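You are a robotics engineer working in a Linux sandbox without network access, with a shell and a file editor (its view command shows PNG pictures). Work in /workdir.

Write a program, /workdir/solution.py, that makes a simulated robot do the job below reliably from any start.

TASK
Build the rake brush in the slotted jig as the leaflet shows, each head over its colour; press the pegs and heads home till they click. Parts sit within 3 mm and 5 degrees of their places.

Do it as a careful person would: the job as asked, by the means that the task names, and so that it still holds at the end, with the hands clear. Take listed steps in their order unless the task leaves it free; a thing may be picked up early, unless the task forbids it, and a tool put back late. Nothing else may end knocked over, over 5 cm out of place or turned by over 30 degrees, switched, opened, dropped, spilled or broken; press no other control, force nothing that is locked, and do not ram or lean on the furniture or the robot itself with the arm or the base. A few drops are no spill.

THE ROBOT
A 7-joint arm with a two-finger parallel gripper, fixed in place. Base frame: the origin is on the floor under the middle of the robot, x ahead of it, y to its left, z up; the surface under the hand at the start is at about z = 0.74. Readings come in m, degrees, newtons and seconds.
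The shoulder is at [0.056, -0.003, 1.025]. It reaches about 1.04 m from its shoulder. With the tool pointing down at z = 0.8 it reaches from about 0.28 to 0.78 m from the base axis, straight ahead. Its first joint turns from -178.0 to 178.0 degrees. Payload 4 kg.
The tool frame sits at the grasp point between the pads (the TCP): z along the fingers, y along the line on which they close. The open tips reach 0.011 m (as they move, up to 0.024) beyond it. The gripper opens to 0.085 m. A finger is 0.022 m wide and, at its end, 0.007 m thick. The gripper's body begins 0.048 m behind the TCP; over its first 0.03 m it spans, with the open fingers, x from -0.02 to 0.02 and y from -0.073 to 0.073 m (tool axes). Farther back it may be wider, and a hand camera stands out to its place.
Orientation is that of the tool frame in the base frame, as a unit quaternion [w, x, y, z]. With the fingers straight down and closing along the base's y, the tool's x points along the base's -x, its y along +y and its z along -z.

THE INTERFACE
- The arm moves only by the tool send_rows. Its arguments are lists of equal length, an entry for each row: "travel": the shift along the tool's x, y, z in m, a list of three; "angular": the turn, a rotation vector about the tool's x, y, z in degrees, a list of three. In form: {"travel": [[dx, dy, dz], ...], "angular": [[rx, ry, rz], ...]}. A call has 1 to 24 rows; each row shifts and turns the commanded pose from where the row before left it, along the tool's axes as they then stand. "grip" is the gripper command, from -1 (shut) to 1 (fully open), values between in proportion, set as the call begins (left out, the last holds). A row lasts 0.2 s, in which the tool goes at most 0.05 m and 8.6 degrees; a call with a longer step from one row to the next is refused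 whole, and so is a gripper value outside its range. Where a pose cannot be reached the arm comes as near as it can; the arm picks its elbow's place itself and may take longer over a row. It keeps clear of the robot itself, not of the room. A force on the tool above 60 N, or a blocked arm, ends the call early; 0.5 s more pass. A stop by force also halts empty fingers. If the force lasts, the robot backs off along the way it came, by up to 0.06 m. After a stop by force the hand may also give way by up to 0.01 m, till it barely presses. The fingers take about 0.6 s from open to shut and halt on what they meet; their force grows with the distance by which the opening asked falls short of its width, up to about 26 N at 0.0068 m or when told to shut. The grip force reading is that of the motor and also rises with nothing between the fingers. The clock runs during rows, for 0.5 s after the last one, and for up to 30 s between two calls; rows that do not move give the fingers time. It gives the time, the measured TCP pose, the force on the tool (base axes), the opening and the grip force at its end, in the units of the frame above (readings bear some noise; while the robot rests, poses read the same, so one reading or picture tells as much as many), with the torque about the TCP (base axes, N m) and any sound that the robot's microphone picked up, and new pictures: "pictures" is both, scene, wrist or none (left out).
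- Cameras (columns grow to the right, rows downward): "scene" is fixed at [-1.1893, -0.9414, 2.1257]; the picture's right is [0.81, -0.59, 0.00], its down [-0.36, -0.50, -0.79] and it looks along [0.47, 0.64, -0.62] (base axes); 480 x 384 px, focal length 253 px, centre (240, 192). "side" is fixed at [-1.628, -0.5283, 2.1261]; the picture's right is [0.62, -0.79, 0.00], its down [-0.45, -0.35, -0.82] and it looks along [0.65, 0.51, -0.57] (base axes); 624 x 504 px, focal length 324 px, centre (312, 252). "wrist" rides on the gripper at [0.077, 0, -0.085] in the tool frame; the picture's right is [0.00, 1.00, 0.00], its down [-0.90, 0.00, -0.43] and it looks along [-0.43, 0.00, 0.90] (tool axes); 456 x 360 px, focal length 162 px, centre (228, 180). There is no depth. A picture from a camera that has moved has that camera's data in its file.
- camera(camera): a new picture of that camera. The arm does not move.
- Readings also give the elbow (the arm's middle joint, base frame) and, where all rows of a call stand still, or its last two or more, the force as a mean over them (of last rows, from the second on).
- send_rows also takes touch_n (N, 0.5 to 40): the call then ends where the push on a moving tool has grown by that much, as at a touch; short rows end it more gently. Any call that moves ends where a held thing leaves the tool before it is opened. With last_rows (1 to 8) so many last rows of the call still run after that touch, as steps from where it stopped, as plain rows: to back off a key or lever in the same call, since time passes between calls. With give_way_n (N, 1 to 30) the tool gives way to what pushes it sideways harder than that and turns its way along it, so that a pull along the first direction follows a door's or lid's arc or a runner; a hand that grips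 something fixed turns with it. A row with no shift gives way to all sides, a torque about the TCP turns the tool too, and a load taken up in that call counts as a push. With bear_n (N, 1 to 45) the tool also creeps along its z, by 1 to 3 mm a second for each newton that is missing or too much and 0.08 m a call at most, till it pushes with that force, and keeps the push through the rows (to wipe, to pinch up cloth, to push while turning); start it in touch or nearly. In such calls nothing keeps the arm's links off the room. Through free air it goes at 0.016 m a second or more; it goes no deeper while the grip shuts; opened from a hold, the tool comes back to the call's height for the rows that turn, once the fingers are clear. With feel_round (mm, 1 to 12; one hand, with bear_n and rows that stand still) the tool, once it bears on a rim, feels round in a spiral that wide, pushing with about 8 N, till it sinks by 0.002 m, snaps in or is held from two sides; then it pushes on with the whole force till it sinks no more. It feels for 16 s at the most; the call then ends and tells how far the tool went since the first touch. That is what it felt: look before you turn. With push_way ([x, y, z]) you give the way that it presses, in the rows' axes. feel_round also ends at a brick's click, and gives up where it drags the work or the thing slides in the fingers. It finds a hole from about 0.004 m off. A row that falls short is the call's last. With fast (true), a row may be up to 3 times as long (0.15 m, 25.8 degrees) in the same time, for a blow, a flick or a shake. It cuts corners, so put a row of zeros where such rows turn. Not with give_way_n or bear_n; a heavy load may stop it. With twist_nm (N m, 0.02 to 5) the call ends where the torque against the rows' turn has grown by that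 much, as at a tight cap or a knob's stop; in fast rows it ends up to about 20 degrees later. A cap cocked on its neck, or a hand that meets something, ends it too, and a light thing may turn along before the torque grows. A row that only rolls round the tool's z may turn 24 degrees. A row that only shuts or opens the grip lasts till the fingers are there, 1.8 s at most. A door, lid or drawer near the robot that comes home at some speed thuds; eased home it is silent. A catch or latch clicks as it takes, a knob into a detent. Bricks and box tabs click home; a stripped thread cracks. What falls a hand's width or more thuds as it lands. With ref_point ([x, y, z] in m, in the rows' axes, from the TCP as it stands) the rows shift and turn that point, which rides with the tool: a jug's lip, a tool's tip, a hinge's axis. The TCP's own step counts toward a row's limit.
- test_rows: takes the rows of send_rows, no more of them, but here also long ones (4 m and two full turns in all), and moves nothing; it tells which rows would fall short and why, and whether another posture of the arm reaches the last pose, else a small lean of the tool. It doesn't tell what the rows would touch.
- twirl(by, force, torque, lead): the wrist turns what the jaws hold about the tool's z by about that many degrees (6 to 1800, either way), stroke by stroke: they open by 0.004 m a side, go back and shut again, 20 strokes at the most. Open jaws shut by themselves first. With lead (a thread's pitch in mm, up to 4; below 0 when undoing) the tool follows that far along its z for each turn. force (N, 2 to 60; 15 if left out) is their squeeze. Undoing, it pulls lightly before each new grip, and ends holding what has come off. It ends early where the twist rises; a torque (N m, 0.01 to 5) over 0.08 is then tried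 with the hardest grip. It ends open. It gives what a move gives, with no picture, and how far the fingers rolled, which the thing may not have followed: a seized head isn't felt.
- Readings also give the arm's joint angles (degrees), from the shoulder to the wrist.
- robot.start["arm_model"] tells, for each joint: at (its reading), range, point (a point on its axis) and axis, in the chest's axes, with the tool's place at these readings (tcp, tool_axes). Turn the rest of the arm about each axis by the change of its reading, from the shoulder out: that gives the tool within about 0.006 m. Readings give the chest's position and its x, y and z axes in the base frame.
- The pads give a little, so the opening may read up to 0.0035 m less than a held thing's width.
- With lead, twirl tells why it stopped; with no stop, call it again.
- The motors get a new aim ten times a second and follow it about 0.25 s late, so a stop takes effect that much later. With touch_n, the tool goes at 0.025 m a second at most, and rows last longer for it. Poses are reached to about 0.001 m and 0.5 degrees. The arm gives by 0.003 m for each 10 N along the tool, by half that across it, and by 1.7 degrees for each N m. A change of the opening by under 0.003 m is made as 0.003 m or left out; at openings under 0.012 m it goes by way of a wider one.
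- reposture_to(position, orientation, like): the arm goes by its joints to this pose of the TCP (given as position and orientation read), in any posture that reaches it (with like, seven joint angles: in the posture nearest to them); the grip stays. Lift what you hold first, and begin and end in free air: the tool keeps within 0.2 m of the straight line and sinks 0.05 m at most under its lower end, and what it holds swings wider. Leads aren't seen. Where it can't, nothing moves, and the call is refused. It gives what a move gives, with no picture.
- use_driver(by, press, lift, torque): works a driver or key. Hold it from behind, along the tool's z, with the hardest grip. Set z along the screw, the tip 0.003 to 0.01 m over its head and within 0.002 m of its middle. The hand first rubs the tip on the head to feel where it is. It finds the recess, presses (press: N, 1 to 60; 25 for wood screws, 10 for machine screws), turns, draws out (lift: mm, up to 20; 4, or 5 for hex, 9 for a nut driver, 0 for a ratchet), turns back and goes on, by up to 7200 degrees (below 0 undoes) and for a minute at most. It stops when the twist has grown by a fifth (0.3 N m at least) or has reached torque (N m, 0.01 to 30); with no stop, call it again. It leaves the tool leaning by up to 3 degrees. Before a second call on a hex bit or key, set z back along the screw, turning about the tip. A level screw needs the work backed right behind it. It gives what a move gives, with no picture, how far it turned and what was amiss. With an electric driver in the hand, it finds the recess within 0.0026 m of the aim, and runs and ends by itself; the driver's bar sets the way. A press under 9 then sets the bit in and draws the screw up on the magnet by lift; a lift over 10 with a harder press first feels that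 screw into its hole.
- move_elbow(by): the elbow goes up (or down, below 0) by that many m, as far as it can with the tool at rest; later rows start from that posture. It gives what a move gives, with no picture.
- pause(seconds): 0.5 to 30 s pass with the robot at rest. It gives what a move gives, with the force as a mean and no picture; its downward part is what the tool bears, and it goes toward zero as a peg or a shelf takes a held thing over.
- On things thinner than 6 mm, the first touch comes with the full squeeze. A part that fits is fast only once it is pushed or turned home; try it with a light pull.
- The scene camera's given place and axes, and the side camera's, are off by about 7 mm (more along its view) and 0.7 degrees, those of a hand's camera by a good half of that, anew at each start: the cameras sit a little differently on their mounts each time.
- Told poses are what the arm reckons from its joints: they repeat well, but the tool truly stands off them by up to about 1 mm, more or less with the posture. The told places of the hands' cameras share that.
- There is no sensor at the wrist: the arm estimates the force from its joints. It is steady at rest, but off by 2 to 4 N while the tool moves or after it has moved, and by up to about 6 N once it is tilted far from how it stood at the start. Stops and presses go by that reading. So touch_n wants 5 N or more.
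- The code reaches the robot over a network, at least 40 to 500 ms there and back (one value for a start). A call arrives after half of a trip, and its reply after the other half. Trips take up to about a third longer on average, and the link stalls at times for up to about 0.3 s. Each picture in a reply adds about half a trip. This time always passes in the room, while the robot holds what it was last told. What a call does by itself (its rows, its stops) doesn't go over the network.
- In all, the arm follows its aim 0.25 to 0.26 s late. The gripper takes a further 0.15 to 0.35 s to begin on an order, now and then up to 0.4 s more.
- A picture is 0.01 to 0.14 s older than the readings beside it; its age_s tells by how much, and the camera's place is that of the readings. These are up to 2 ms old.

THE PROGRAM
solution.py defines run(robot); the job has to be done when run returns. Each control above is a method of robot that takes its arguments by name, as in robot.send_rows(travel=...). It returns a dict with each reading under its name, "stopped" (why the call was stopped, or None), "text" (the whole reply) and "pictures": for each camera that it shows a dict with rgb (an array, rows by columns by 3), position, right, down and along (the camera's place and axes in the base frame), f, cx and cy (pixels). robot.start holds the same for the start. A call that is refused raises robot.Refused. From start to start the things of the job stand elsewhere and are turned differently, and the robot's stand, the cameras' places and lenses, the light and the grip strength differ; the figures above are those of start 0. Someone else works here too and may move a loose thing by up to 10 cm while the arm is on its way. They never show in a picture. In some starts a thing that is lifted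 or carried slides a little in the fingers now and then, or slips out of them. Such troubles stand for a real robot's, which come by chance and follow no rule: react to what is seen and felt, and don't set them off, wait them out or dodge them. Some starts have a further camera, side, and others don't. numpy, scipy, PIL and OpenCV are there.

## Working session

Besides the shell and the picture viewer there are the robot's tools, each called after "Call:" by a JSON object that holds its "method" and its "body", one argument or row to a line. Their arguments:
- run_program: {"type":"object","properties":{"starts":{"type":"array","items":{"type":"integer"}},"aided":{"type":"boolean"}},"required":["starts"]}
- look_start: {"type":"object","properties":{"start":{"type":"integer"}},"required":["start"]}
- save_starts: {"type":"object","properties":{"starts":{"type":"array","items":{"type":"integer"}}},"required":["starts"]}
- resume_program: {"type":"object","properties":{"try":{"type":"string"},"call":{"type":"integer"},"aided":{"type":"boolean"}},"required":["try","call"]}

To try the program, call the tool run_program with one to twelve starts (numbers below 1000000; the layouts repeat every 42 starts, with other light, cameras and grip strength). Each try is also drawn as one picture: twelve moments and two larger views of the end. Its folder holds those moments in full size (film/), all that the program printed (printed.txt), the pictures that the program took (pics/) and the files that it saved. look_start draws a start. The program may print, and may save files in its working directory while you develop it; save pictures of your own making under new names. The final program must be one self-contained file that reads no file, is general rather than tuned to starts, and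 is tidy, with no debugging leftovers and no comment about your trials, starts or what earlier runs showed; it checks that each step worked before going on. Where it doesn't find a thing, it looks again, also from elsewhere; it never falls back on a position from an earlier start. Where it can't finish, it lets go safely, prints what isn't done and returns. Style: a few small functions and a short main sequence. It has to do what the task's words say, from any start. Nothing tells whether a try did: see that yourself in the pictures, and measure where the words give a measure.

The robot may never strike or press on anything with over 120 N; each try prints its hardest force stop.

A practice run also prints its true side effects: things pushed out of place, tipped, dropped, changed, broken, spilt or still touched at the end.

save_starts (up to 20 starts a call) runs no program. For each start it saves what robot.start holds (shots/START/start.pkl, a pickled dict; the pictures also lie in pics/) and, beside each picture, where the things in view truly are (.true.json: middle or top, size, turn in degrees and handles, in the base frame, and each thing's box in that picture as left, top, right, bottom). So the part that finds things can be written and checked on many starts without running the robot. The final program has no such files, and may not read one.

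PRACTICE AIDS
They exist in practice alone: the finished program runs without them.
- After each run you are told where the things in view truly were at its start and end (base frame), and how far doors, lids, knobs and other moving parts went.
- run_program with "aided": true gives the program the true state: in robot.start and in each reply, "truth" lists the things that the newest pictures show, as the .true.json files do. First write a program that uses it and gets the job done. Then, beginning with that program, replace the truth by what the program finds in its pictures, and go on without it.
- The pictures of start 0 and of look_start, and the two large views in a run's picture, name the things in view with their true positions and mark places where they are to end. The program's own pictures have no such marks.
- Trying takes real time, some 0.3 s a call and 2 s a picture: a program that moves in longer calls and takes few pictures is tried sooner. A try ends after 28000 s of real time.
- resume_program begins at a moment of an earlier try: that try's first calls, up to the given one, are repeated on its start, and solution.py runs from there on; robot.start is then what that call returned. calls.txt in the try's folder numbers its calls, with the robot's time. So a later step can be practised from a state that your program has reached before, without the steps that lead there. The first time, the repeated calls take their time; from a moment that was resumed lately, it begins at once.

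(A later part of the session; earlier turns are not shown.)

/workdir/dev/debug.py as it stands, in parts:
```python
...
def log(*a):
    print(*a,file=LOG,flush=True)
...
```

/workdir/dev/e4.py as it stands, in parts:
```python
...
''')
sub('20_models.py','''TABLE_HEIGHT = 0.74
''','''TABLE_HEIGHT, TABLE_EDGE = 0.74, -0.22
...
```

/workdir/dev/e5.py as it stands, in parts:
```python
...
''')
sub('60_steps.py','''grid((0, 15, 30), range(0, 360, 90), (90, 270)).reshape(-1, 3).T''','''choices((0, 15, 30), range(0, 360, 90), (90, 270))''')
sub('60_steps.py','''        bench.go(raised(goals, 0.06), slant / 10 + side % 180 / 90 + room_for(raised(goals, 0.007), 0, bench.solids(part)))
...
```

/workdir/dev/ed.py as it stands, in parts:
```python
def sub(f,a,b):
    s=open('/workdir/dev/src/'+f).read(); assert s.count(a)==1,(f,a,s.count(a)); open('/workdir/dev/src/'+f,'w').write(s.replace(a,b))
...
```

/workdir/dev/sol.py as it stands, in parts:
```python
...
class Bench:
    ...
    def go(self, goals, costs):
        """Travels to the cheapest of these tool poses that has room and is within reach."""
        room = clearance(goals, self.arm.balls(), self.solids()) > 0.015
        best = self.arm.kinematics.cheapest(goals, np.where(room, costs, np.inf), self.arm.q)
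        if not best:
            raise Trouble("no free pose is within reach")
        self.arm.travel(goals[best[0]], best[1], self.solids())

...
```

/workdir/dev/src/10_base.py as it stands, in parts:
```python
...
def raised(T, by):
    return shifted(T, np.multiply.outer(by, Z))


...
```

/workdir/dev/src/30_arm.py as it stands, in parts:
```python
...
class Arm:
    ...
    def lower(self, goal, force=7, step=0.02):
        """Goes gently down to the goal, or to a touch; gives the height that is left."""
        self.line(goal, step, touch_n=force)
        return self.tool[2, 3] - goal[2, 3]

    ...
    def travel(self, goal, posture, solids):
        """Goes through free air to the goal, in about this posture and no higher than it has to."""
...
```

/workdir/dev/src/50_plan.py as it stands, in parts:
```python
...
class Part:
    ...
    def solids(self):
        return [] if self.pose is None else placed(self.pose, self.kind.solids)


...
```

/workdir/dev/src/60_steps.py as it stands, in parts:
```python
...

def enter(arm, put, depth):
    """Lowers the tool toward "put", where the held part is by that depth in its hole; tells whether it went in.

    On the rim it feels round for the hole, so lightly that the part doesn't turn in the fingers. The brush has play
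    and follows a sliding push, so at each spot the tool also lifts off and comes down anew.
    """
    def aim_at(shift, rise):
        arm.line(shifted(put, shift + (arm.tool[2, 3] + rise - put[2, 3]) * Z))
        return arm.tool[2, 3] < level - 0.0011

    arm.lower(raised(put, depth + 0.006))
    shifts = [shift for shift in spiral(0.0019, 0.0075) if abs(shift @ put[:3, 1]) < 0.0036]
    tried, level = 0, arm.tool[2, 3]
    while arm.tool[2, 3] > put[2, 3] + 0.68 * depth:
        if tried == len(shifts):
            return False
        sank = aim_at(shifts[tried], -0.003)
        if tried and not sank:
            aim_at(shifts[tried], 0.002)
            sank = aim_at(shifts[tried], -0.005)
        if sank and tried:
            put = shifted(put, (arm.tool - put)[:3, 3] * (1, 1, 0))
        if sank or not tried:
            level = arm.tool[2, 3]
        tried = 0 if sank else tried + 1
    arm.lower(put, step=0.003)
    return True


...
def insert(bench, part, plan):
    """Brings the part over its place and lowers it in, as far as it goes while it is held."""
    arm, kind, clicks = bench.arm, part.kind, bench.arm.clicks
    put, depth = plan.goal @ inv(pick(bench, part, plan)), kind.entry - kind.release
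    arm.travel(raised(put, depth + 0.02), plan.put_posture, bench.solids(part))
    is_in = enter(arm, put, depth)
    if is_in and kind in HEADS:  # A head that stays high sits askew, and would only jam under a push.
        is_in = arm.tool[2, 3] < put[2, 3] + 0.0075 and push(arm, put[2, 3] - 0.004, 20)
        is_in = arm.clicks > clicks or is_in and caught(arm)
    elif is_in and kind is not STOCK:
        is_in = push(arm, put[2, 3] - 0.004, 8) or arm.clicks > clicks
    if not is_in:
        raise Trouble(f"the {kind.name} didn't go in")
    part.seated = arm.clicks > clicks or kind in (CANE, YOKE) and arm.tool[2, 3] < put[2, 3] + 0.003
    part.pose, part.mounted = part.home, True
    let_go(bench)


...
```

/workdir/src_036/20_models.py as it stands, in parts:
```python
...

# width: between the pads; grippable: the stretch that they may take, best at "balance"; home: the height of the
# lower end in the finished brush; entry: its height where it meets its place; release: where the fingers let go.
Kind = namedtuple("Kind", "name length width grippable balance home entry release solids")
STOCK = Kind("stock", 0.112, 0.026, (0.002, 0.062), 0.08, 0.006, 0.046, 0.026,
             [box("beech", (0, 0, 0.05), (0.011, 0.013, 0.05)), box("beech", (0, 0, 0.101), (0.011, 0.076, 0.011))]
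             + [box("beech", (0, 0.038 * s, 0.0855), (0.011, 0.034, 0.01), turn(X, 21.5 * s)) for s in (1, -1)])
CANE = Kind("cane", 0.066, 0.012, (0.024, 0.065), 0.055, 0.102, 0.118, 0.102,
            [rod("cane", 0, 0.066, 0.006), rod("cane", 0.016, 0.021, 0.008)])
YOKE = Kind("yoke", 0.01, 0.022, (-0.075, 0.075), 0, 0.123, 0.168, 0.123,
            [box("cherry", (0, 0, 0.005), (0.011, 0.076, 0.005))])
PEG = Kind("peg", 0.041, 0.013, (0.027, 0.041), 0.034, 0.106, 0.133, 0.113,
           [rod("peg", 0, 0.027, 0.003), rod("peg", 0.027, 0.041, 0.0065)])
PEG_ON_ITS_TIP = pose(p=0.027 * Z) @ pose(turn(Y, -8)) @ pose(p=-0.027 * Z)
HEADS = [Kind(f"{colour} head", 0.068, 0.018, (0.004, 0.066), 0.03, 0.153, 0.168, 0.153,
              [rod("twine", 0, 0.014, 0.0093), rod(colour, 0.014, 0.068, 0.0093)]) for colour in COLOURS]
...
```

```bash
cd /workdir/runs; for a in "45 hemp" "45 pine" "90 rush" "55 rush" "55 pine"; do set -- $a; echo "== $a"; awk "/hover $2.*tilt [0-9]\//{f=1} /before release $2/{f=0} f" 036_start$1/log.txt | cut -c1-110 | sed 's/send  //; s/ w1[0-9.]* / /' ; done
```

```text
== 45 hemp
   hover hemp head true-est [0.2, 0.4, 0.1] tilt 1/0
   #499 t836 send {'touch_n': 7} [0.4, -26.5, 212.4] [1.4, -0.4, 0.8]  
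   #500 t837 [0.4, -26.6, 209.5] [0.6, -0.8, -0.3]  
   #501 t837 [-0.6, -26.4, 206.0] [1.4, -1.8, 0.2]  
   #502 t838 [0.3, -26.5, 203.4] [1.0, -1.1, 1.4]  
   #503 t839 [0.1, -26.8, 201.9] [0.8, -1.7, 4.2]  
   #504 t840 send {'touch_n': 7} [0.4, -27.9, 196.4] [-0.3, -0.2, 8.4]  
  enter True calls 7 off [0.4, -1.1, 4.6]
   #505 t842 [0.6, -27.8, 196.0] [-1.2, -0.8, 9.1]  
   #506 t843 [0.3, -27.6, 195.4] [-1.9, -2.4, 11.1]  
   #507 t844 [0.9, -28.0, 194.3] [0.4, -0.8, 13.6]  
   #508 t845 [0.5, -28.1, 190.4] [0.6, -0.4, 10.4]  {'heard': 'snap'}
   #509 t846 [0.5, -28.1, 190.4] [0.7, -0.5, 10.4]  
== 45 pine
   hover pine head true-est [-0.3, 0.6, -0.1] tilt 1/0
   #627 t1050 send {'touch_n': 7} [-0.1, 41.7, 194.4] [0.1, 0.6, 0.2]  
   #628 t1051 [-0.3, 41.7, 190.9] [1.7, -0.5, 0.4]  
   #629 t1052 [0.0, 41.9, 187.9] [-0.0, -0.6, 0.9]  
   #630 t1053 [0.2, 41.9, 185.2] [0.8, -0.1, 2.8]  
   #631 t1054 [0.4, 42.0, 183.7] [1.6, 0.4, 4.3]  
   #632 t1055 [0.6, 42.0, 183.3] [1.2, 0.7, 5.7]  
   #633 t1056 send {'touch_n': 7} [0.3, 42.0, 178.4] [1.1, 1.7, 8.1]  
  enter True calls 8 off [0.3, 0.5, 5.1]
   #634 t1057 [0.9, 41.6, 178.2] [1.5, 1.0, 11.6]  
   #635 t1058 [0.8, 42.1, 177.4] [2.0, -0.2, 13.1]  
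   #636 t1060 [0.5, 41.3, 173.3] [1.7, 0.6, 10.1]  {'heard': 'snap'}
   #637 t1060 [0.7, 41.8, 173.3] [1.8, 0.9, 10.1]  
== 90 rush
   hover rush head true-est [0.1, -0.0, 1.3] tilt 0/0
   #673 t1324 send {'touch_n': 7} [0.1, 14.3, 214.0] [-0.8, -0.5, 0.3]  
   #674 t1325 [0.2, 14.3, 211.5] [-0.4, 0.1, 0.4]  
   #675 t1326 [0.5, 14.3, 208.8] [-0.4, 0.4, 0.3]  
   #676 t1327 [0.5, 14.4, 205.9] [-1.2, 0.9, -0.1]  
   #677 t1328 [-0.4, 14.5, 204.2] [-0.5, 0.5, 2.8]  
   #678 t1329 [-0.0, 13.6, 203.8] [0.0, 0.5, 3.3]  
   #679 t1331 send {'touch_n': 7} [0.6, 13.9, 198.9] [0.1, 1.5, 7.1]  
  enter True calls 8 off [0.6, -0.1, 5.2]
   #680 t1332 [1.0, 14.3, 198.1] [-0.9, 0.7, 8.9]  
   #681 t1333 [0.8, 13.7, 197.3] [-0.9, 0.6, 11.6]  
   #682 t1334 [0.8, 14.1, 193.2] [0.3, -1.1, 9.1]  {'heard': 'snap'}
   #683 t1336 [0.8, 14.1, 193.2] [0.4, -1.1, 8.9]  
== 55 rush
   hover rush head true-est [0.2, 0.6, 0.0] tilt 1/0
   #619 t1039 send {'touch_n': 7} [0.2, 19.1, 212.6] [-1.6, 0.2, 0.9]  
   #620 t1040 [0.1, 19.2, 209.6] [-1.7, 0.2, 0.8]  
   #621 t1040 [0.1, 19.4, 206.2] [-0.4, 0.3, 1.8]  
   #622 t1041 [0.3, 19.4, 203.8] [-2.1, 0.8, 2.1]  
   #623 t1042 [0.5, 19.5, 202.6] [-1.8, 2.5, 4.7]  
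   #624 t1043 [0.7, 19.2, 202.0] [-1.8, 1.9, 6.2]  
   #625 t1044 send {'touch_n': 7} [0.3, 18.7, 197.6] [0.1, -0.0, 10.1]  
  enter True calls 8 off [0.3, -0.4, 5.6]
   #626 t1045 [0.9, 18.4, 197.0] [-1.6, 0.8, 11.2]  
   #627 t1046 [0.8, 18.6, 196.2] [-1.7, 1.6, 13.3]  
   #628 t1047 [0.5, 18.6, 192.0] [-0.9, 1.1, 9.3]  {'heard': 'snap'}
   #629 t1048 [0.5, 18.5, 192.0] [-0.8, 0.9, 9.2]  
== 55 pine
   hover pine head true-est [-0.1, 0.0, -0.1] tilt 1/0
   #664 t1114 send {'touch_n': 7} [-0.2, 37.9, 213.0] [-1.5, -0.3, 1.6]  
   #665 t1115 [0.1, 38.0, 209.9] [-1.2, -0.1, 0.3]  
   #666 t1116 [0.3, 38.1, 206.4] [-1.9, 2.5, 2.6]  
   #667 t1117 [0.2, 37.9, 204.5] [-2.0, -0.1, 3.8]  
   #668 t1118 [0.3, 38.2, 203.4] [-1.5, 1.1, 5.2]  
   #669 t1118 [-0.7, 38.1, 202.5] [-0.8, 1.5, 7.0]  
   #670 t1119 [-0.9, 38.0, 204.4] [-0.5, 0.6, 0.6]  
   #671 t1120 [-0.2, 37.8, 202.9] [-0.5, 1.3, 5.3]  
   #672 t1121 send {'touch_n': 7} [0.9, 38.0, 198.6] [-1.5, -0.5, 8.6]  
  enter True calls 10 off [0.9, 0.0, 5.7]
   #673 t1122 [0.7, 38.5, 198.1] [-1.8, -0.5, 9.9]  
   #674 t1123 [1.1, 38.4, 197.5] [-1.6, 0.0, 12.3]  
   #675 t1124 [1.5, 38.6, 197.0] [-1.9, 0.5, 13.9]  
   #676 t1126 [1.4, 38.7, 192.7] [-2.1, 2.1, 12.5]  {'heard': 'snap'}
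   #677 t1126 [1.4, 38.8, 192.7] [-2.0, 2.0, 12.3]  
```

```bash
cd /workdir/dev; cat > t49.py <<'EOF'
import re,glob,sys
for f in sorted(glob.glob('/workdir/runs/0[23]*_start*/log.txt')):
    if f.split('/')[3][:3]<sys.argv[2]: continue
    L=open(f).read().split('\n')
    for i,l in enumerate(L):
        m=re.match(r'  enter (\w+) calls (\d+) off (.*)',l)
        if not m or int(m[2])<int(sys.argv[3]): continue
        h=next((x for x in L[i::-1] if 'hover' in x),''); pk=next((x for x in L[i::-1] if 'pick cost' in x),'')
        if sys.argv[1] not in h: continue
        off=eval(m[3]); z0=float(re.search(r'\[\S+, \S+, (\S+)\] w',L[i-1])[1]); n=int(m[2])
        zs=[float(q[1])-z0+off[2] for q in (re.search(r'\[\S+, \S+, (\S+)\] w',x) for x in L[i-n:i]) if q]
        low=[min(zs[:k+1]) for k in range(len(zs))]
        pick=[low[k] for k in (5,7,10,13,16,22,31,46,70) if k<len(low)-1]
        print(f.split('/')[3].replace('start',''),h.split()[1][:4],re.sub(r'.*true-est ','',h).replace(' ',''),'z',re.search(r'put z \[(.*)\]',pk)[1].split()[2],m[1][0],m[2],' '.join('%.1f'%z for z in pick),'| %.1f'%off[2])
EOF
python t49.py head 023 10
```

```text
024_18 heat [0.6,-1.2,1.0]tilt1/0 z -0.38 T 28 13.9 13.9 13.9 13.8 13.6 11.0 | 5.0
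024_18 rush [-0.8,-0.7,-0.7]tilt0/0 z -0.87 T 12 10.7 10.1 | 5.9
024_18 pine [0.4,-0.2,0.0]tilt1/0 z -0.79 T 12 10.1 9.4 | 5.5
025_12 heat [0.2,1.3,-0.7]tilt1/0 z -0.87 N 10 10.6 10.0 | 6.0
025_12 rush [0.4,-0.3,-1.0]tilt0/0 z -0.87 N 12 11.0 10.5 | 6.3
025_12 pine [0.3,-0.1,0.8]tilt0/0 z -0.71 N 11 11.1 10.4 | 5.1
028_20 rush [-0.1,0.8,-0.1]tilt0/0 z -0.38 T 10 11.0 7.8 | 5.9
028_22 hemp [0.5,0.8,-1.3]tilt1/0 z -0.38 T 10 11.0 9.8 | 5.3
028_22 rush [-0.3,0.3,-0.7]tilt2/0 z -0.87 T 12 11.1 10.2 | 6.5
028_24 rush [0.1,0.3,0.3]tilt2/0 z -0.5 T 38 14.5 14.5 14.3 14.3 14.3 14.2 13.9 | 5.0
028_25 rush [0.3,2.1,-1.0]tilt2/0 z -0.38 F 48 15.3 15.3 15.3 15.2 15.2 15.2 15.1 | 15.2
028_27 heat [-0.7,0.7,0.2]tilt1/0 z -0.38 T 10 11.0 9.8 | 5.3
031_47 heat [-0.6,0.6,0.9]tilt2/0 z -0.38 F 48 14.0 13.7 13.7 13.7 13.7 13.7 13.6 | 13.9
031_48 hemp [-0.3,-3.6,-0.0]tilt12/0 z -0.71 T 45 14.4 14.4 13.3 13.2 13.0 12.9 12.9 | 8.5
031_51 hemp [-0.9,-4.7,1.2]tilt4/0 z -0.38 F 48 13.2 13.2 13.2 13.2 13.2 13.1 13.1 | 13.3
031_51 heat [-0.6,-3.4,-0.5]tilt1/0 z -0.38 T 11 10.7 10.2 | 6.3
031_51 rush [-0.0,-12.8,-1.3]tilt20/0 z -0.38 F 47 17.7 17.7 17.6 17.6 17.5 17.5 17.5 | 17.8Traceback (most recent call last):
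  File "/workdir/dev/t49.py", line 14, in <module>
    print(f.split('/')[3].replace('start',''),h.split()[1][:4],re.sub(r'.*true-est ','',h).replace(' ',''),'z',re.search(r'put z \[(.*)\]',pk)[1].split()[2],m[1][0],m[2],' '.join('%.1f'%z for z in pick),'| %.1f'%off[2])
                                                                                                               ~~~~~~~~~~~~~~~~~~~~~~~~~~~~~~~^^^
TypeError: 'NoneType' object is not subscriptable
```

```bash
cd /workdir/dev; sed -i "s/re.search(r'put z \\\\\[(.\*)\\\\\]',pk)\[1\].split()\[2\]/(re.search(r'put z \\\\[(.*)\\\\]',pk) or [0,'0 0 0'])[1].split()[2]/" t49.py; python t49.py head 032 10; echo; python t49.py peg 023 11; echo; python t49.py cane 023 9;  python t49.py yoke 023 12; python t49.py stock 023 9
```

```text
033_47 heat [-0.3,0.4,0.4]tilt2/0 z 0 T 12 13.3 13.3 | 4.6
034_48 hemp [-0.3,-3.8,-0.0]tilt12/0 z 0 T 34 14.7 14.5 14.3 14.3 14.3 14.3 9.6 | 7.3
036_43 heat [0.0,-0.6,0.2]tilt1/0 z -0.87 T 14 10.8 10.2 10.2 | 6.1
036_46 hemp [-0.1,1.1,-0.4]tilt1/0 z -0.61 T 11 10.7 9.9 | 5.9
036_50 hemp [0.2,2.5,-0.4]tilt2/0 z -0.38 T 13 13.9 13.5 10.0 | 4.6
036_50 heat [0.1,1.3,-0.3]tilt1/0 z -0.38 T 11 10.6 10.1 | 5.9
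036_50 rush [-0.2,-0.7,0.2]tilt6/0 z -0.61 T 11 10.6 10.2 | 7.1
036_50 pine [0.3,0.7,1.5]tilt3/0 z -0.38 T 15 13.9 13.9 11.4 | 4.5
036_54 hemp [-0.3,0.4,-0.5]tilt0/0 z -0.38 T 10 10.0 9.9 | 5.2
036_54 heat [0.3,-0.1,-0.4]tilt1/0 z -0.87 T 98 11.1 10.3 10.3 10.3 10.3 10.3 10.3 10.3 10.3 | 5.7
036_54 rush [0.2,-0.1,-0.0]tilt1/0 z -0.87 T 14 10.6 10.4 10.2 | 6.4
036_55 pine [-0.1,0.0,-0.1]tilt1/0 z -0.79 T 10 9.6 9.6 | 5.7
036_89 hemp [-0.1,0.2,0.0]tilt1/0 z -0.38 T 11 10.3 9.6 | 5.3

025_15 peg [0.5,-0.6,-0.7]tilt2/0 z -0.71 N 15 18.9 18.9 18.7 | 4.3
025_19 peg [0.1,1.1,0.8]tilt8/0 z -0.38 N 18 16.9 16.7 16.3 16.3 | 10.0
031_51 peg [0.4,-2.7,-1.3]tilt2/0 z -0.71 T 16 19.3 19.2 19.1 13.6 | 3.6
036_50 peg [-0.9,0.3,-0.1]tilt2/0 z -0.71 T 11 19.6 14.3 | 4.4
036_89 peg [-1.0,0.2,-0.9]tilt6/0 z -0.71 T 19 16.3 15.8 15.7 15.4 11.6 | 8.1

028_27 cane [0.0,0.5,-0.4]tilt0/0 z -0.97 T 9 11.7 | 0.4
028_27 cane [0.7,0.0,-0.3]tilt0/0 z -0.97 T 9 11.4 | 0.0
028_27 yoke [-0.4,-0.5,-0.3]tilt0/0 z -0.99 T 12 38.3 33.6 | 0.0
030_28 yoke [0.2,-0.9,0.3]tilt0/0 z -0.71 T 12 37.8 33.3 | -0.1
028_24 stoc [0.9,-0.1,-2.3]tilt4/0 z -0.61 T 11 21.7 16.0 | 5.0
```

```bash
cd /workdir/runs; grep -B12 -A3 '^!!' 036_start50/log.txt | cut -c1-140 | head -24; grep -A60 '^!!' 036_start50/log.txt | grep -E "located|find stock"; echo; grep -B10 -A1 '^!!' 036_start55/log.txt | cut -c1-140 | head -24;  grep -A80 '^!!' 036_start55/log.txt | grep -E "located|find yoke"
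```

```text
   #63 t145 repo  [-96.3, 150.7, 102.6] w85.2 [-1.2, -1.9, 0.5]  
   #64 t146 send  [-96.2, 150.5, 102.5] w85.2 [-1.1, -1.7, 0.3]  
    fit stock 0.95 [-137.0, 111.0, 11.0]
  located stock [-137.0, 111.0, 11.0] true-est [-0.1, 0.1, 0.0] tilt 90/90 2.3s
  pick cost 3.8 w26/52 [-139.0, 111.0, 28.0] z [-0.61  0.02 -0.79] goal [0.0, 0.0, 26.0] put z [ 0.79 -0.   -0.61]
   #65 t148 send {'grip': 0.22} [-96.2, 150.5, 102.5] w52.0 [-0.9, -2.0, 0.3]  
   #66 t151 repo  [-110.4, 137.0, 89.5] w52.4 [-0.8, -0.5, -0.0]  
   #67 t154 repo  [-124.7, 124.2, 75.4] w52.0 [0.4, -1.3, 1.0]  
   #68 t156 repo  [-138.7, 111.1, 62.7] w52.0 [-1.0, -1.9, -0.5]  
   #69 t158 send {'touch_n': 7} [-139.3, 110.9, 26.9] w52.0 [0.2, -2.1, 0.1]  
   #70 t160 send {'grip': -1.0} [-139.1, 110.8, 28.1] w0.0 [0.4, -2.0, -0.6]  
   #71 t161 send {'grip': 0.22} [-139.1, 110.9, 27.8] w52.4 [-0.1, -1.8, 0.3]  
!! pick the fingers missed the stock
   #72 t162 send  [-139.3, 111.4, 58.1] w52.4 [0.4, -1.4, -2.0]  
   #73 t163 send {'grip': 1.0} [-139.2, 111.4, 58.1] w85.2 [0.6, -1.4, -2.3]  
   #74 t166 repo  [-150.6, 190.2, 108.3] w85.2 [0.2, -1.1, -1.5]  
  find stock 0.92 [-114.0, 203.0, 11.0] 1.1s
  located stock [-115.0, 203.0, 11.0] true-est [-0.5, -0.6, 0.0] tilt 90/90 2.1s

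   #76 t185 repo  [76.9, -66.1, 86.1] w85.1 [-0.1, -0.2, 0.7]  
   #77 t186 send  [77.0, -66.1, 86.4] w85.1 [-0.1, -0.1, 0.9]  
    fit yoke 0.55 [64.0, 1.0, 5.0]
  located yoke [64.0, 1.0, 5.0] true-est [-0.5, -0.7, 0.0] tilt 0/0 2.7s
== make room for yoke
  plan_parking True 1.3s
  pick cost 3.9 w22/33 [72.0, -73.0, 26.0] z [-0.  0. -1.] goal [-120.0, 270.0, 0.0] put z [ 0. -0. -1.]
   #78 t189 send {'grip': -0.22} [77.0, -66.0, 86.3] w32.9 [-0.2, 0.1, 0.7]  
   #79 t192 repo  [71.7, -73.0, 61.0] w32.9 [0.6, -0.1, -0.2]  
   #80 t194 send {'touch_n': 7} [72.1, -73.1, 33.6] w32.9 [0.2, 2.1, 1.1] stopped in row 2: TOUCH; the commanded pose now lies on the row's 
!! pick something is in the way at the yoke
   #81 t195 send  [72.1, -73.4, 63.9] w32.9 [0.4, 0.9, -0.3]  
  find yoke 0.71 [96.0, -90.0, 5.0] 0.9s
  located peg [-12.0, 112.0, 7.0] true-est [-0.2, -0.3, -0.5] tilt 90/90 2.8s
```

```bash
cd /workdir/runs; for s in 89 90 46; do echo "=== $s"; grep -B7 -A0 '^!!' 036_start$s/log.txt | cut -c1-175; done
```

```text
=== 89
   #113 t258 repo  [-64.3, 106.2, 152.8] w0.0 [-1.5, 1.3, -1.4]  
   #114 t261 repo  [-40.8, 52.7, 152.1] w0.0 [-2.2, 1.4, 0.1]  
   #115 t264 repo  [-16.6, -0.1, 152.6] w0.0 [-2.5, 1.8, -0.1]  
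   #116 t266 repo  [-16.9, 0.8, 119.3] w0.0 [-2.7, 1.5, 0.9]  
   #117 t267 send  [-16.9, 0.4, 119.7] w0.0 [-2.4, 1.3, 1.0]  
   hover stock true-est [-84.9, 158.1, -110.5] tilt 90/0
   #118 t268 send {'touch_n': 7} [-16.5, 0.1, 105.8] w0.0 [-2.9, 1.1, 0.7]  
!! enter a part slipped out of the fingers
--
   #400 t744 send {'touch_n': 7} [-113.6, -96.5, 27.3] w32.5 [0.7, -0.1, 0.5]  
   #401 t745 send {'grip': -1.0} [-113.4, -96.6, 27.7] w22.0 [0.5, -0.1, 0.8]  
   #402 t746 send  [-113.8, -96.2, 62.4] w22.0 [0.2, 1.6, 0.6]  
   #403 t747 send  [-113.7, -96.2, 62.3] w22.0 [0.1, 1.5, 0.6]  
   held yoke true-est [1.0, -0.1, -0.7] tilt 0/0
   #404 t749 repo  [-163.8, -96.5, 63.1] w22.0 [0.2, 0.2, 0.2]  
   #405 t751 repo  [-72.7, -31.8, 179.5] w0.0 [0.7, -0.1, 0.7] the held thing left the tool; the commanded pose is now the measured one {'heard': 'thud'}
!! mount the arm was stopped: the held thing left the tool; the commanded pose is now the measured one
--
   #485 t905 send {'grip': -1.0} [-116.6, 32.9, 27.0] w12.8 [0.8, -0.3, 2.2]  
   #486 t906 send  [-116.7, 33.0, 62.9] w12.8 [0.6, -0.1, 0.8]  
   #487 t907 send  [-116.7, 33.1, 62.4] w12.8 [0.7, -0.1, 0.5]  
   held peg true-est [0.7, 0.0, -0.3] tilt 90/90
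   #488 t909 repo  [-166.8, 32.7, 63.0] w12.8 [1.0, -0.5, 1.6]  
   #489 t912 repo  [-140.8, 3.5, 97.1] w12.8 [0.2, -0.3, 1.1]  
   #490 t914 repo  [-132.8, -3.2, 104.9] w0.0 [0.4, -2.1, 1.4] the held thing left the tool; the commanded pose is now the measured one 
!! mount the arm was stopped: the held thing left the tool; the commanded pose is now the measured one
--
   #765 t1390 repo  [-123.3, -234.6, 63.5] w35.7 [-1.6, 2.3, -1.5]  
   #766 t1392 send {'touch_n': 7} [-123.0, -235.0, 28.5] w35.7 [-0.9, 1.1, -0.7]  
   #767 t1394 send {'grip': -1.0} [-123.1, -234.9, 28.7] w18.0 [-0.8, 1.1, -0.7]  
   #768 t1395 send  [-122.9, -234.1, 64.1] w18.0 [-1.2, 1.7, -1.7]  
   #769 t1396 send  [-122.9, -234.2, 63.7] w18.0 [-1.3, 1.9, -1.6]  
   held pine head true-est [0.2, -0.7, 0.3] tilt 90/90
   #770 t1398 repo  [-110.2, -239.9, 155.8] w0.0 [-1.3, 1.2, -0.0] the held thing left the tool; the commanded pose is now the measured one {'heard': 'thud'}
!! mount the arm was stopped: the held thing left the tool; the commanded pose is now the measured one
=== 90
   #88 t220 repo  [-114.1, 170.4, 60.1] w52.0 [-1.6, 1.0, 0.1]  
   #89 t223 send {'touch_n': 7} [-113.8, 170.1, 24.9] w52.0 [-2.5, 1.8, 2.3]  
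   #90 t225 send {'grip': -1.0} [-113.8, 170.0, 25.3] w26.0 [-2.5, 1.9, 2.3]  
   #91 t226 send  [-114.4, 170.3, 60.5] w26.0 [-1.4, 2.5, -1.4]  
   #92 t227 send  [-114.2, 170.2, 60.2] w26.0 [-1.4, 2.6, -1.5]  
   held stock true-est [0.2, 0.3, -0.2] tilt 90/90
   #93 t229 repo  [-86.9, 168.7, 115.5] w0.0 [-1.8, 1.2, 1.1] the held thing left the tool; the commanded pose is now the measured one {'heard': 'thud'}
!! mount the arm was stopped: the held thing left the tool; the commanded pose is now the measured one
--
  pick cost 5.4 w13/30 [-174.0, -30.0, 29.0] z [ 0.16 -0.35 -0.92] goal [0.0, 66.0, 113.0] put z [-0.   -0.92 -0.38]
   #450 t863 send {'grip': -0.29} [-146.7, -127.8, 80.2] w30.0 [-0.6, -0.2, 0.4]  
   #451 t866 repo  [-160.7, -78.4, 72.5] w30.0 [-0.6, 0.6, 0.6]  
   #452 t870 repo  [-174.1, -29.9, 63.6] w30.0 [0.6, -1.2, 0.7]  
   #453 t872 send {'touch_n': 7} [-174.7, -29.8, 28.0] w30.0 [-0.5, -0.8, 0.3]  
   #454 t874 send {'grip': -1.0} [-174.7, -29.8, 29.1] w12.7 [-0.0, -1.4, 0.3]  
   #455 t875 send  [-174.7, -29.5, 63.7] w0.0 [-0.7, -0.2, 1.3] stopped in row 2: the held thing left the tool; the commanded pose is now the measured one 
!! pick a part slipped out of the fingers
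--
   #622 t1204 repo  [-65.0, -169.1, 64.1] w34.8 [0.1, -0.4, -0.8]  
   #623 t1206 send {'touch_n': 7} [-65.3, -169.1, 28.5] w34.8 [-1.1, 0.0, 1.9]  
   #624 t1207 send {'grip': -1.0} [-65.1, -169.1, 28.9] w18.0 [-1.1, 0.2, 2.1]  
   #625 t1208 send  [-65.1, -169.7, 63.5] w18.0 [-0.9, 0.0, -0.7]  
   #626 t1210 send  [-65.3, -169.7, 63.1] w18.0 [-0.7, 0.1, -0.4]  
   held rush head true-est [0.0, -1.0, -0.9] tilt 90/90
   #627 t1212 repo  [-53.1, -174.1, 185.1] w0.0 [-1.3, -0.3, 1.0] the held thing left the tool; the commanded pose is now the measured one 
!! mount the arm was stopped: the held thing left the tool; the commanded pose is now the measured one
=== 46
== mount cane
  pick cost 0.9 w12/29 [64.0, 231.0, 73.0] z [ 0.26 -0.   -0.97] goal [0.0, 22.0, 102.0] put z [-0.   -0.26 -0.97]
   #205 t375 send {'grip': -0.32} [0.3, -66.4, 273.8] w28.9 [-1.7, -0.4, -2.1]  
   #206 t378 repo  [63.7, 231.7, 107.8] w28.9 [-0.9, -1.0, 0.6]  
   #207 t380 send {'touch_n': 7} [63.6, 231.1, 72.8] w28.9 [-2.0, 0.5, 0.8]  
   #208 t381 send {'grip': -1.0} [63.5, 231.0, 73.3] w12.0 [-1.8, 0.7, 1.2]  
   #209 t382 send  [63.7, 230.9, 108.2] w0.0 [-1.4, 0.9, 0.2] stopped in row 2: the held thing left the tool; the commanded pose is now the measured one 
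!! pick a part slipped out of the fingers
```

```bash
cd /workdir/dev; cat > e6.py <<'EOF'
from ed import *
sub('60_steps.py','''def enter(arm, put, depth):
    """Lowers the tool toward "put", where the held part is by that depth in its hole; tells whether it went in.
''','''def enter(arm, put, kind):
    """Lowers the tool toward "put", where the held part is to be let go; tells whether it went into its hole.
''')
sub('60_steps.py','''    arm.lower(raised(put, depth + 0.006))
''','''    arm.lower(raised(put, kind.entry - kind.release + 0.006))
''')
sub('60_steps.py','''put[2, 3] + 0.68 * depth:''','''put[2, 3] + kind.inside - kind.release:''')
sub('60_steps.py','''    put, depth = plan.goal @ inv(pick(bench, part, plan)), kind.entry - kind.release
    arm.travel(raised(put, depth + 0.02), plan.put_posture, bench.solids(part))
    is_in = enter(arm, put, depth)
''','''    put = plan.goal @ inv(pick(bench, part, plan))
    arm.travel(raised(put, kind.entry - kind.release + 0.02), plan.put_posture, bench.solids(part))
    is_in = enter(arm, put, kind)
''')
sub('20_models.py','''# width: between the pads; grippable: the stretch that they may take, best at "balance"; home: the height of the
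# lower end in the finished brush; entry: its height where it meets its place; release: where the fingers let go.
Kind = namedtuple("Kind", "name length width grippable balance home entry release solids")
STOCK = Kind("stock", 0.112, 0.026, (0.002, 0.062), 0.08, 0.006, 0.046, 0.026,''','''# width: between the pads; grippable: the stretch that they may take, best at "balance". Then heights of the lower
# end: as it meets its place (entry), once it is surely in (inside), as the fingers let go, and in the finished brush.
Kind = namedtuple("Kind", "name length width grippable balance entry inside release home solids")
STOCK = Kind("stock", 0.112, 0.026, (0.002, 0.062), 0.08, 0.046, 0.0395, 0.026, 0.006,''')
sub('20_models.py','0.055, 0.102, 0.118, 0.102,','0.055, 0.118, 0.113, 0.102, 0.102,')
sub('20_models.py','0, 0.123, 0.168, 0.123,','0, 0.168, 0.1535, 0.123, 0.123,')
sub('20_models.py','0.034, 0.106, 0.133, 0.113,','0.034, 0.133, 0.1265, 0.113, 0.106,')
sub('20_models.py','0.03, 0.153, 0.168, 0.153,','0.03, 0.168, 0.165, 0.153, 0.153,')
EOF
python e6.py && ./build.sh debug.py && sed -n 20,40p src/20_models.py; grep -n "depth" src/60_steps.py
```

```text
1609 ../solution.py
CANE_HOLES = [pose(p=(0.067, 0.19 + 0.041 * i, 0.005)) for i in range(-2, 3)]
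COLOURS = ["flax", "pine", "rush", "heather", "hemp"]
ROW, PEG_PLACE = 0.022 * np.arange(-2, 3), 0.066

# width: between the pads; grippable: the stretch that they may take, best at "balance". Then heights of the lower
# end: as it meets its place (entry), once it is surely in (inside), as the fingers let go, and in the finished brush.
Kind = namedtuple("Kind", "name length width grippable balance entry inside release home solids")
STOCK = Kind("stock", 0.112, 0.026, (0.002, 0.062), 0.08, 0.046, 0.0395, 0.026, 0.006,
             [box("beech", (0, 0, 0.05), (0.011, 0.013, 0.05)), box("beech", (0, 0, 0.101), (0.011, 0.076, 0.011))]
             + [box("beech", (0, 0.038 * s, 0.0855), (0.011, 0.034, 0.01), turn(X, 21.5 * s)) for s in (1, -1)])
CANE = Kind("cane", 0.066, 0.012, (0.024, 0.065), 0.055, 0.118, 0.113, 0.102, 0.102,
            [rod("cane", 0, 0.066, 0.006), rod("cane", 0.016, 0.021, 0.008)])
YOKE = Kind("yoke", 0.01, 0.022, (-0.075, 0.075), 0, 0.168, 0.1535, 0.123, 0.123,
            [box("cherry", (0, 0, 0.005), (0.011, 0.076, 0.005))])
PEG = Kind("peg", 0.041, 0.013, (0.027, 0.041), 0.034, 0.133, 0.1265, 0.113, 0.106,
           [rod("peg", 0, 0.027, 0.003), rod("peg", 0.027, 0.041, 0.0065)])
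PEG_ON_ITS_TIP = pose(p=0.027 * Z) @ pose(turn(Y, -8)) @ pose(p=-0.027 * Z)
HEADS = [Kind(f"{colour} head", 0.068, 0.018, (0.004, 0.066), 0.03, 0.168, 0.165, 0.153, 0.153,
              [rod("twine", 0, 0.014, 0.0093), rod(colour, 0.014, 0.068, 0.0093)]) for colour in COLOURS]

ARM_LENGTH, HAND_LENGTH, FULL_OPENING = 0.735, 0.31, 0.085
```

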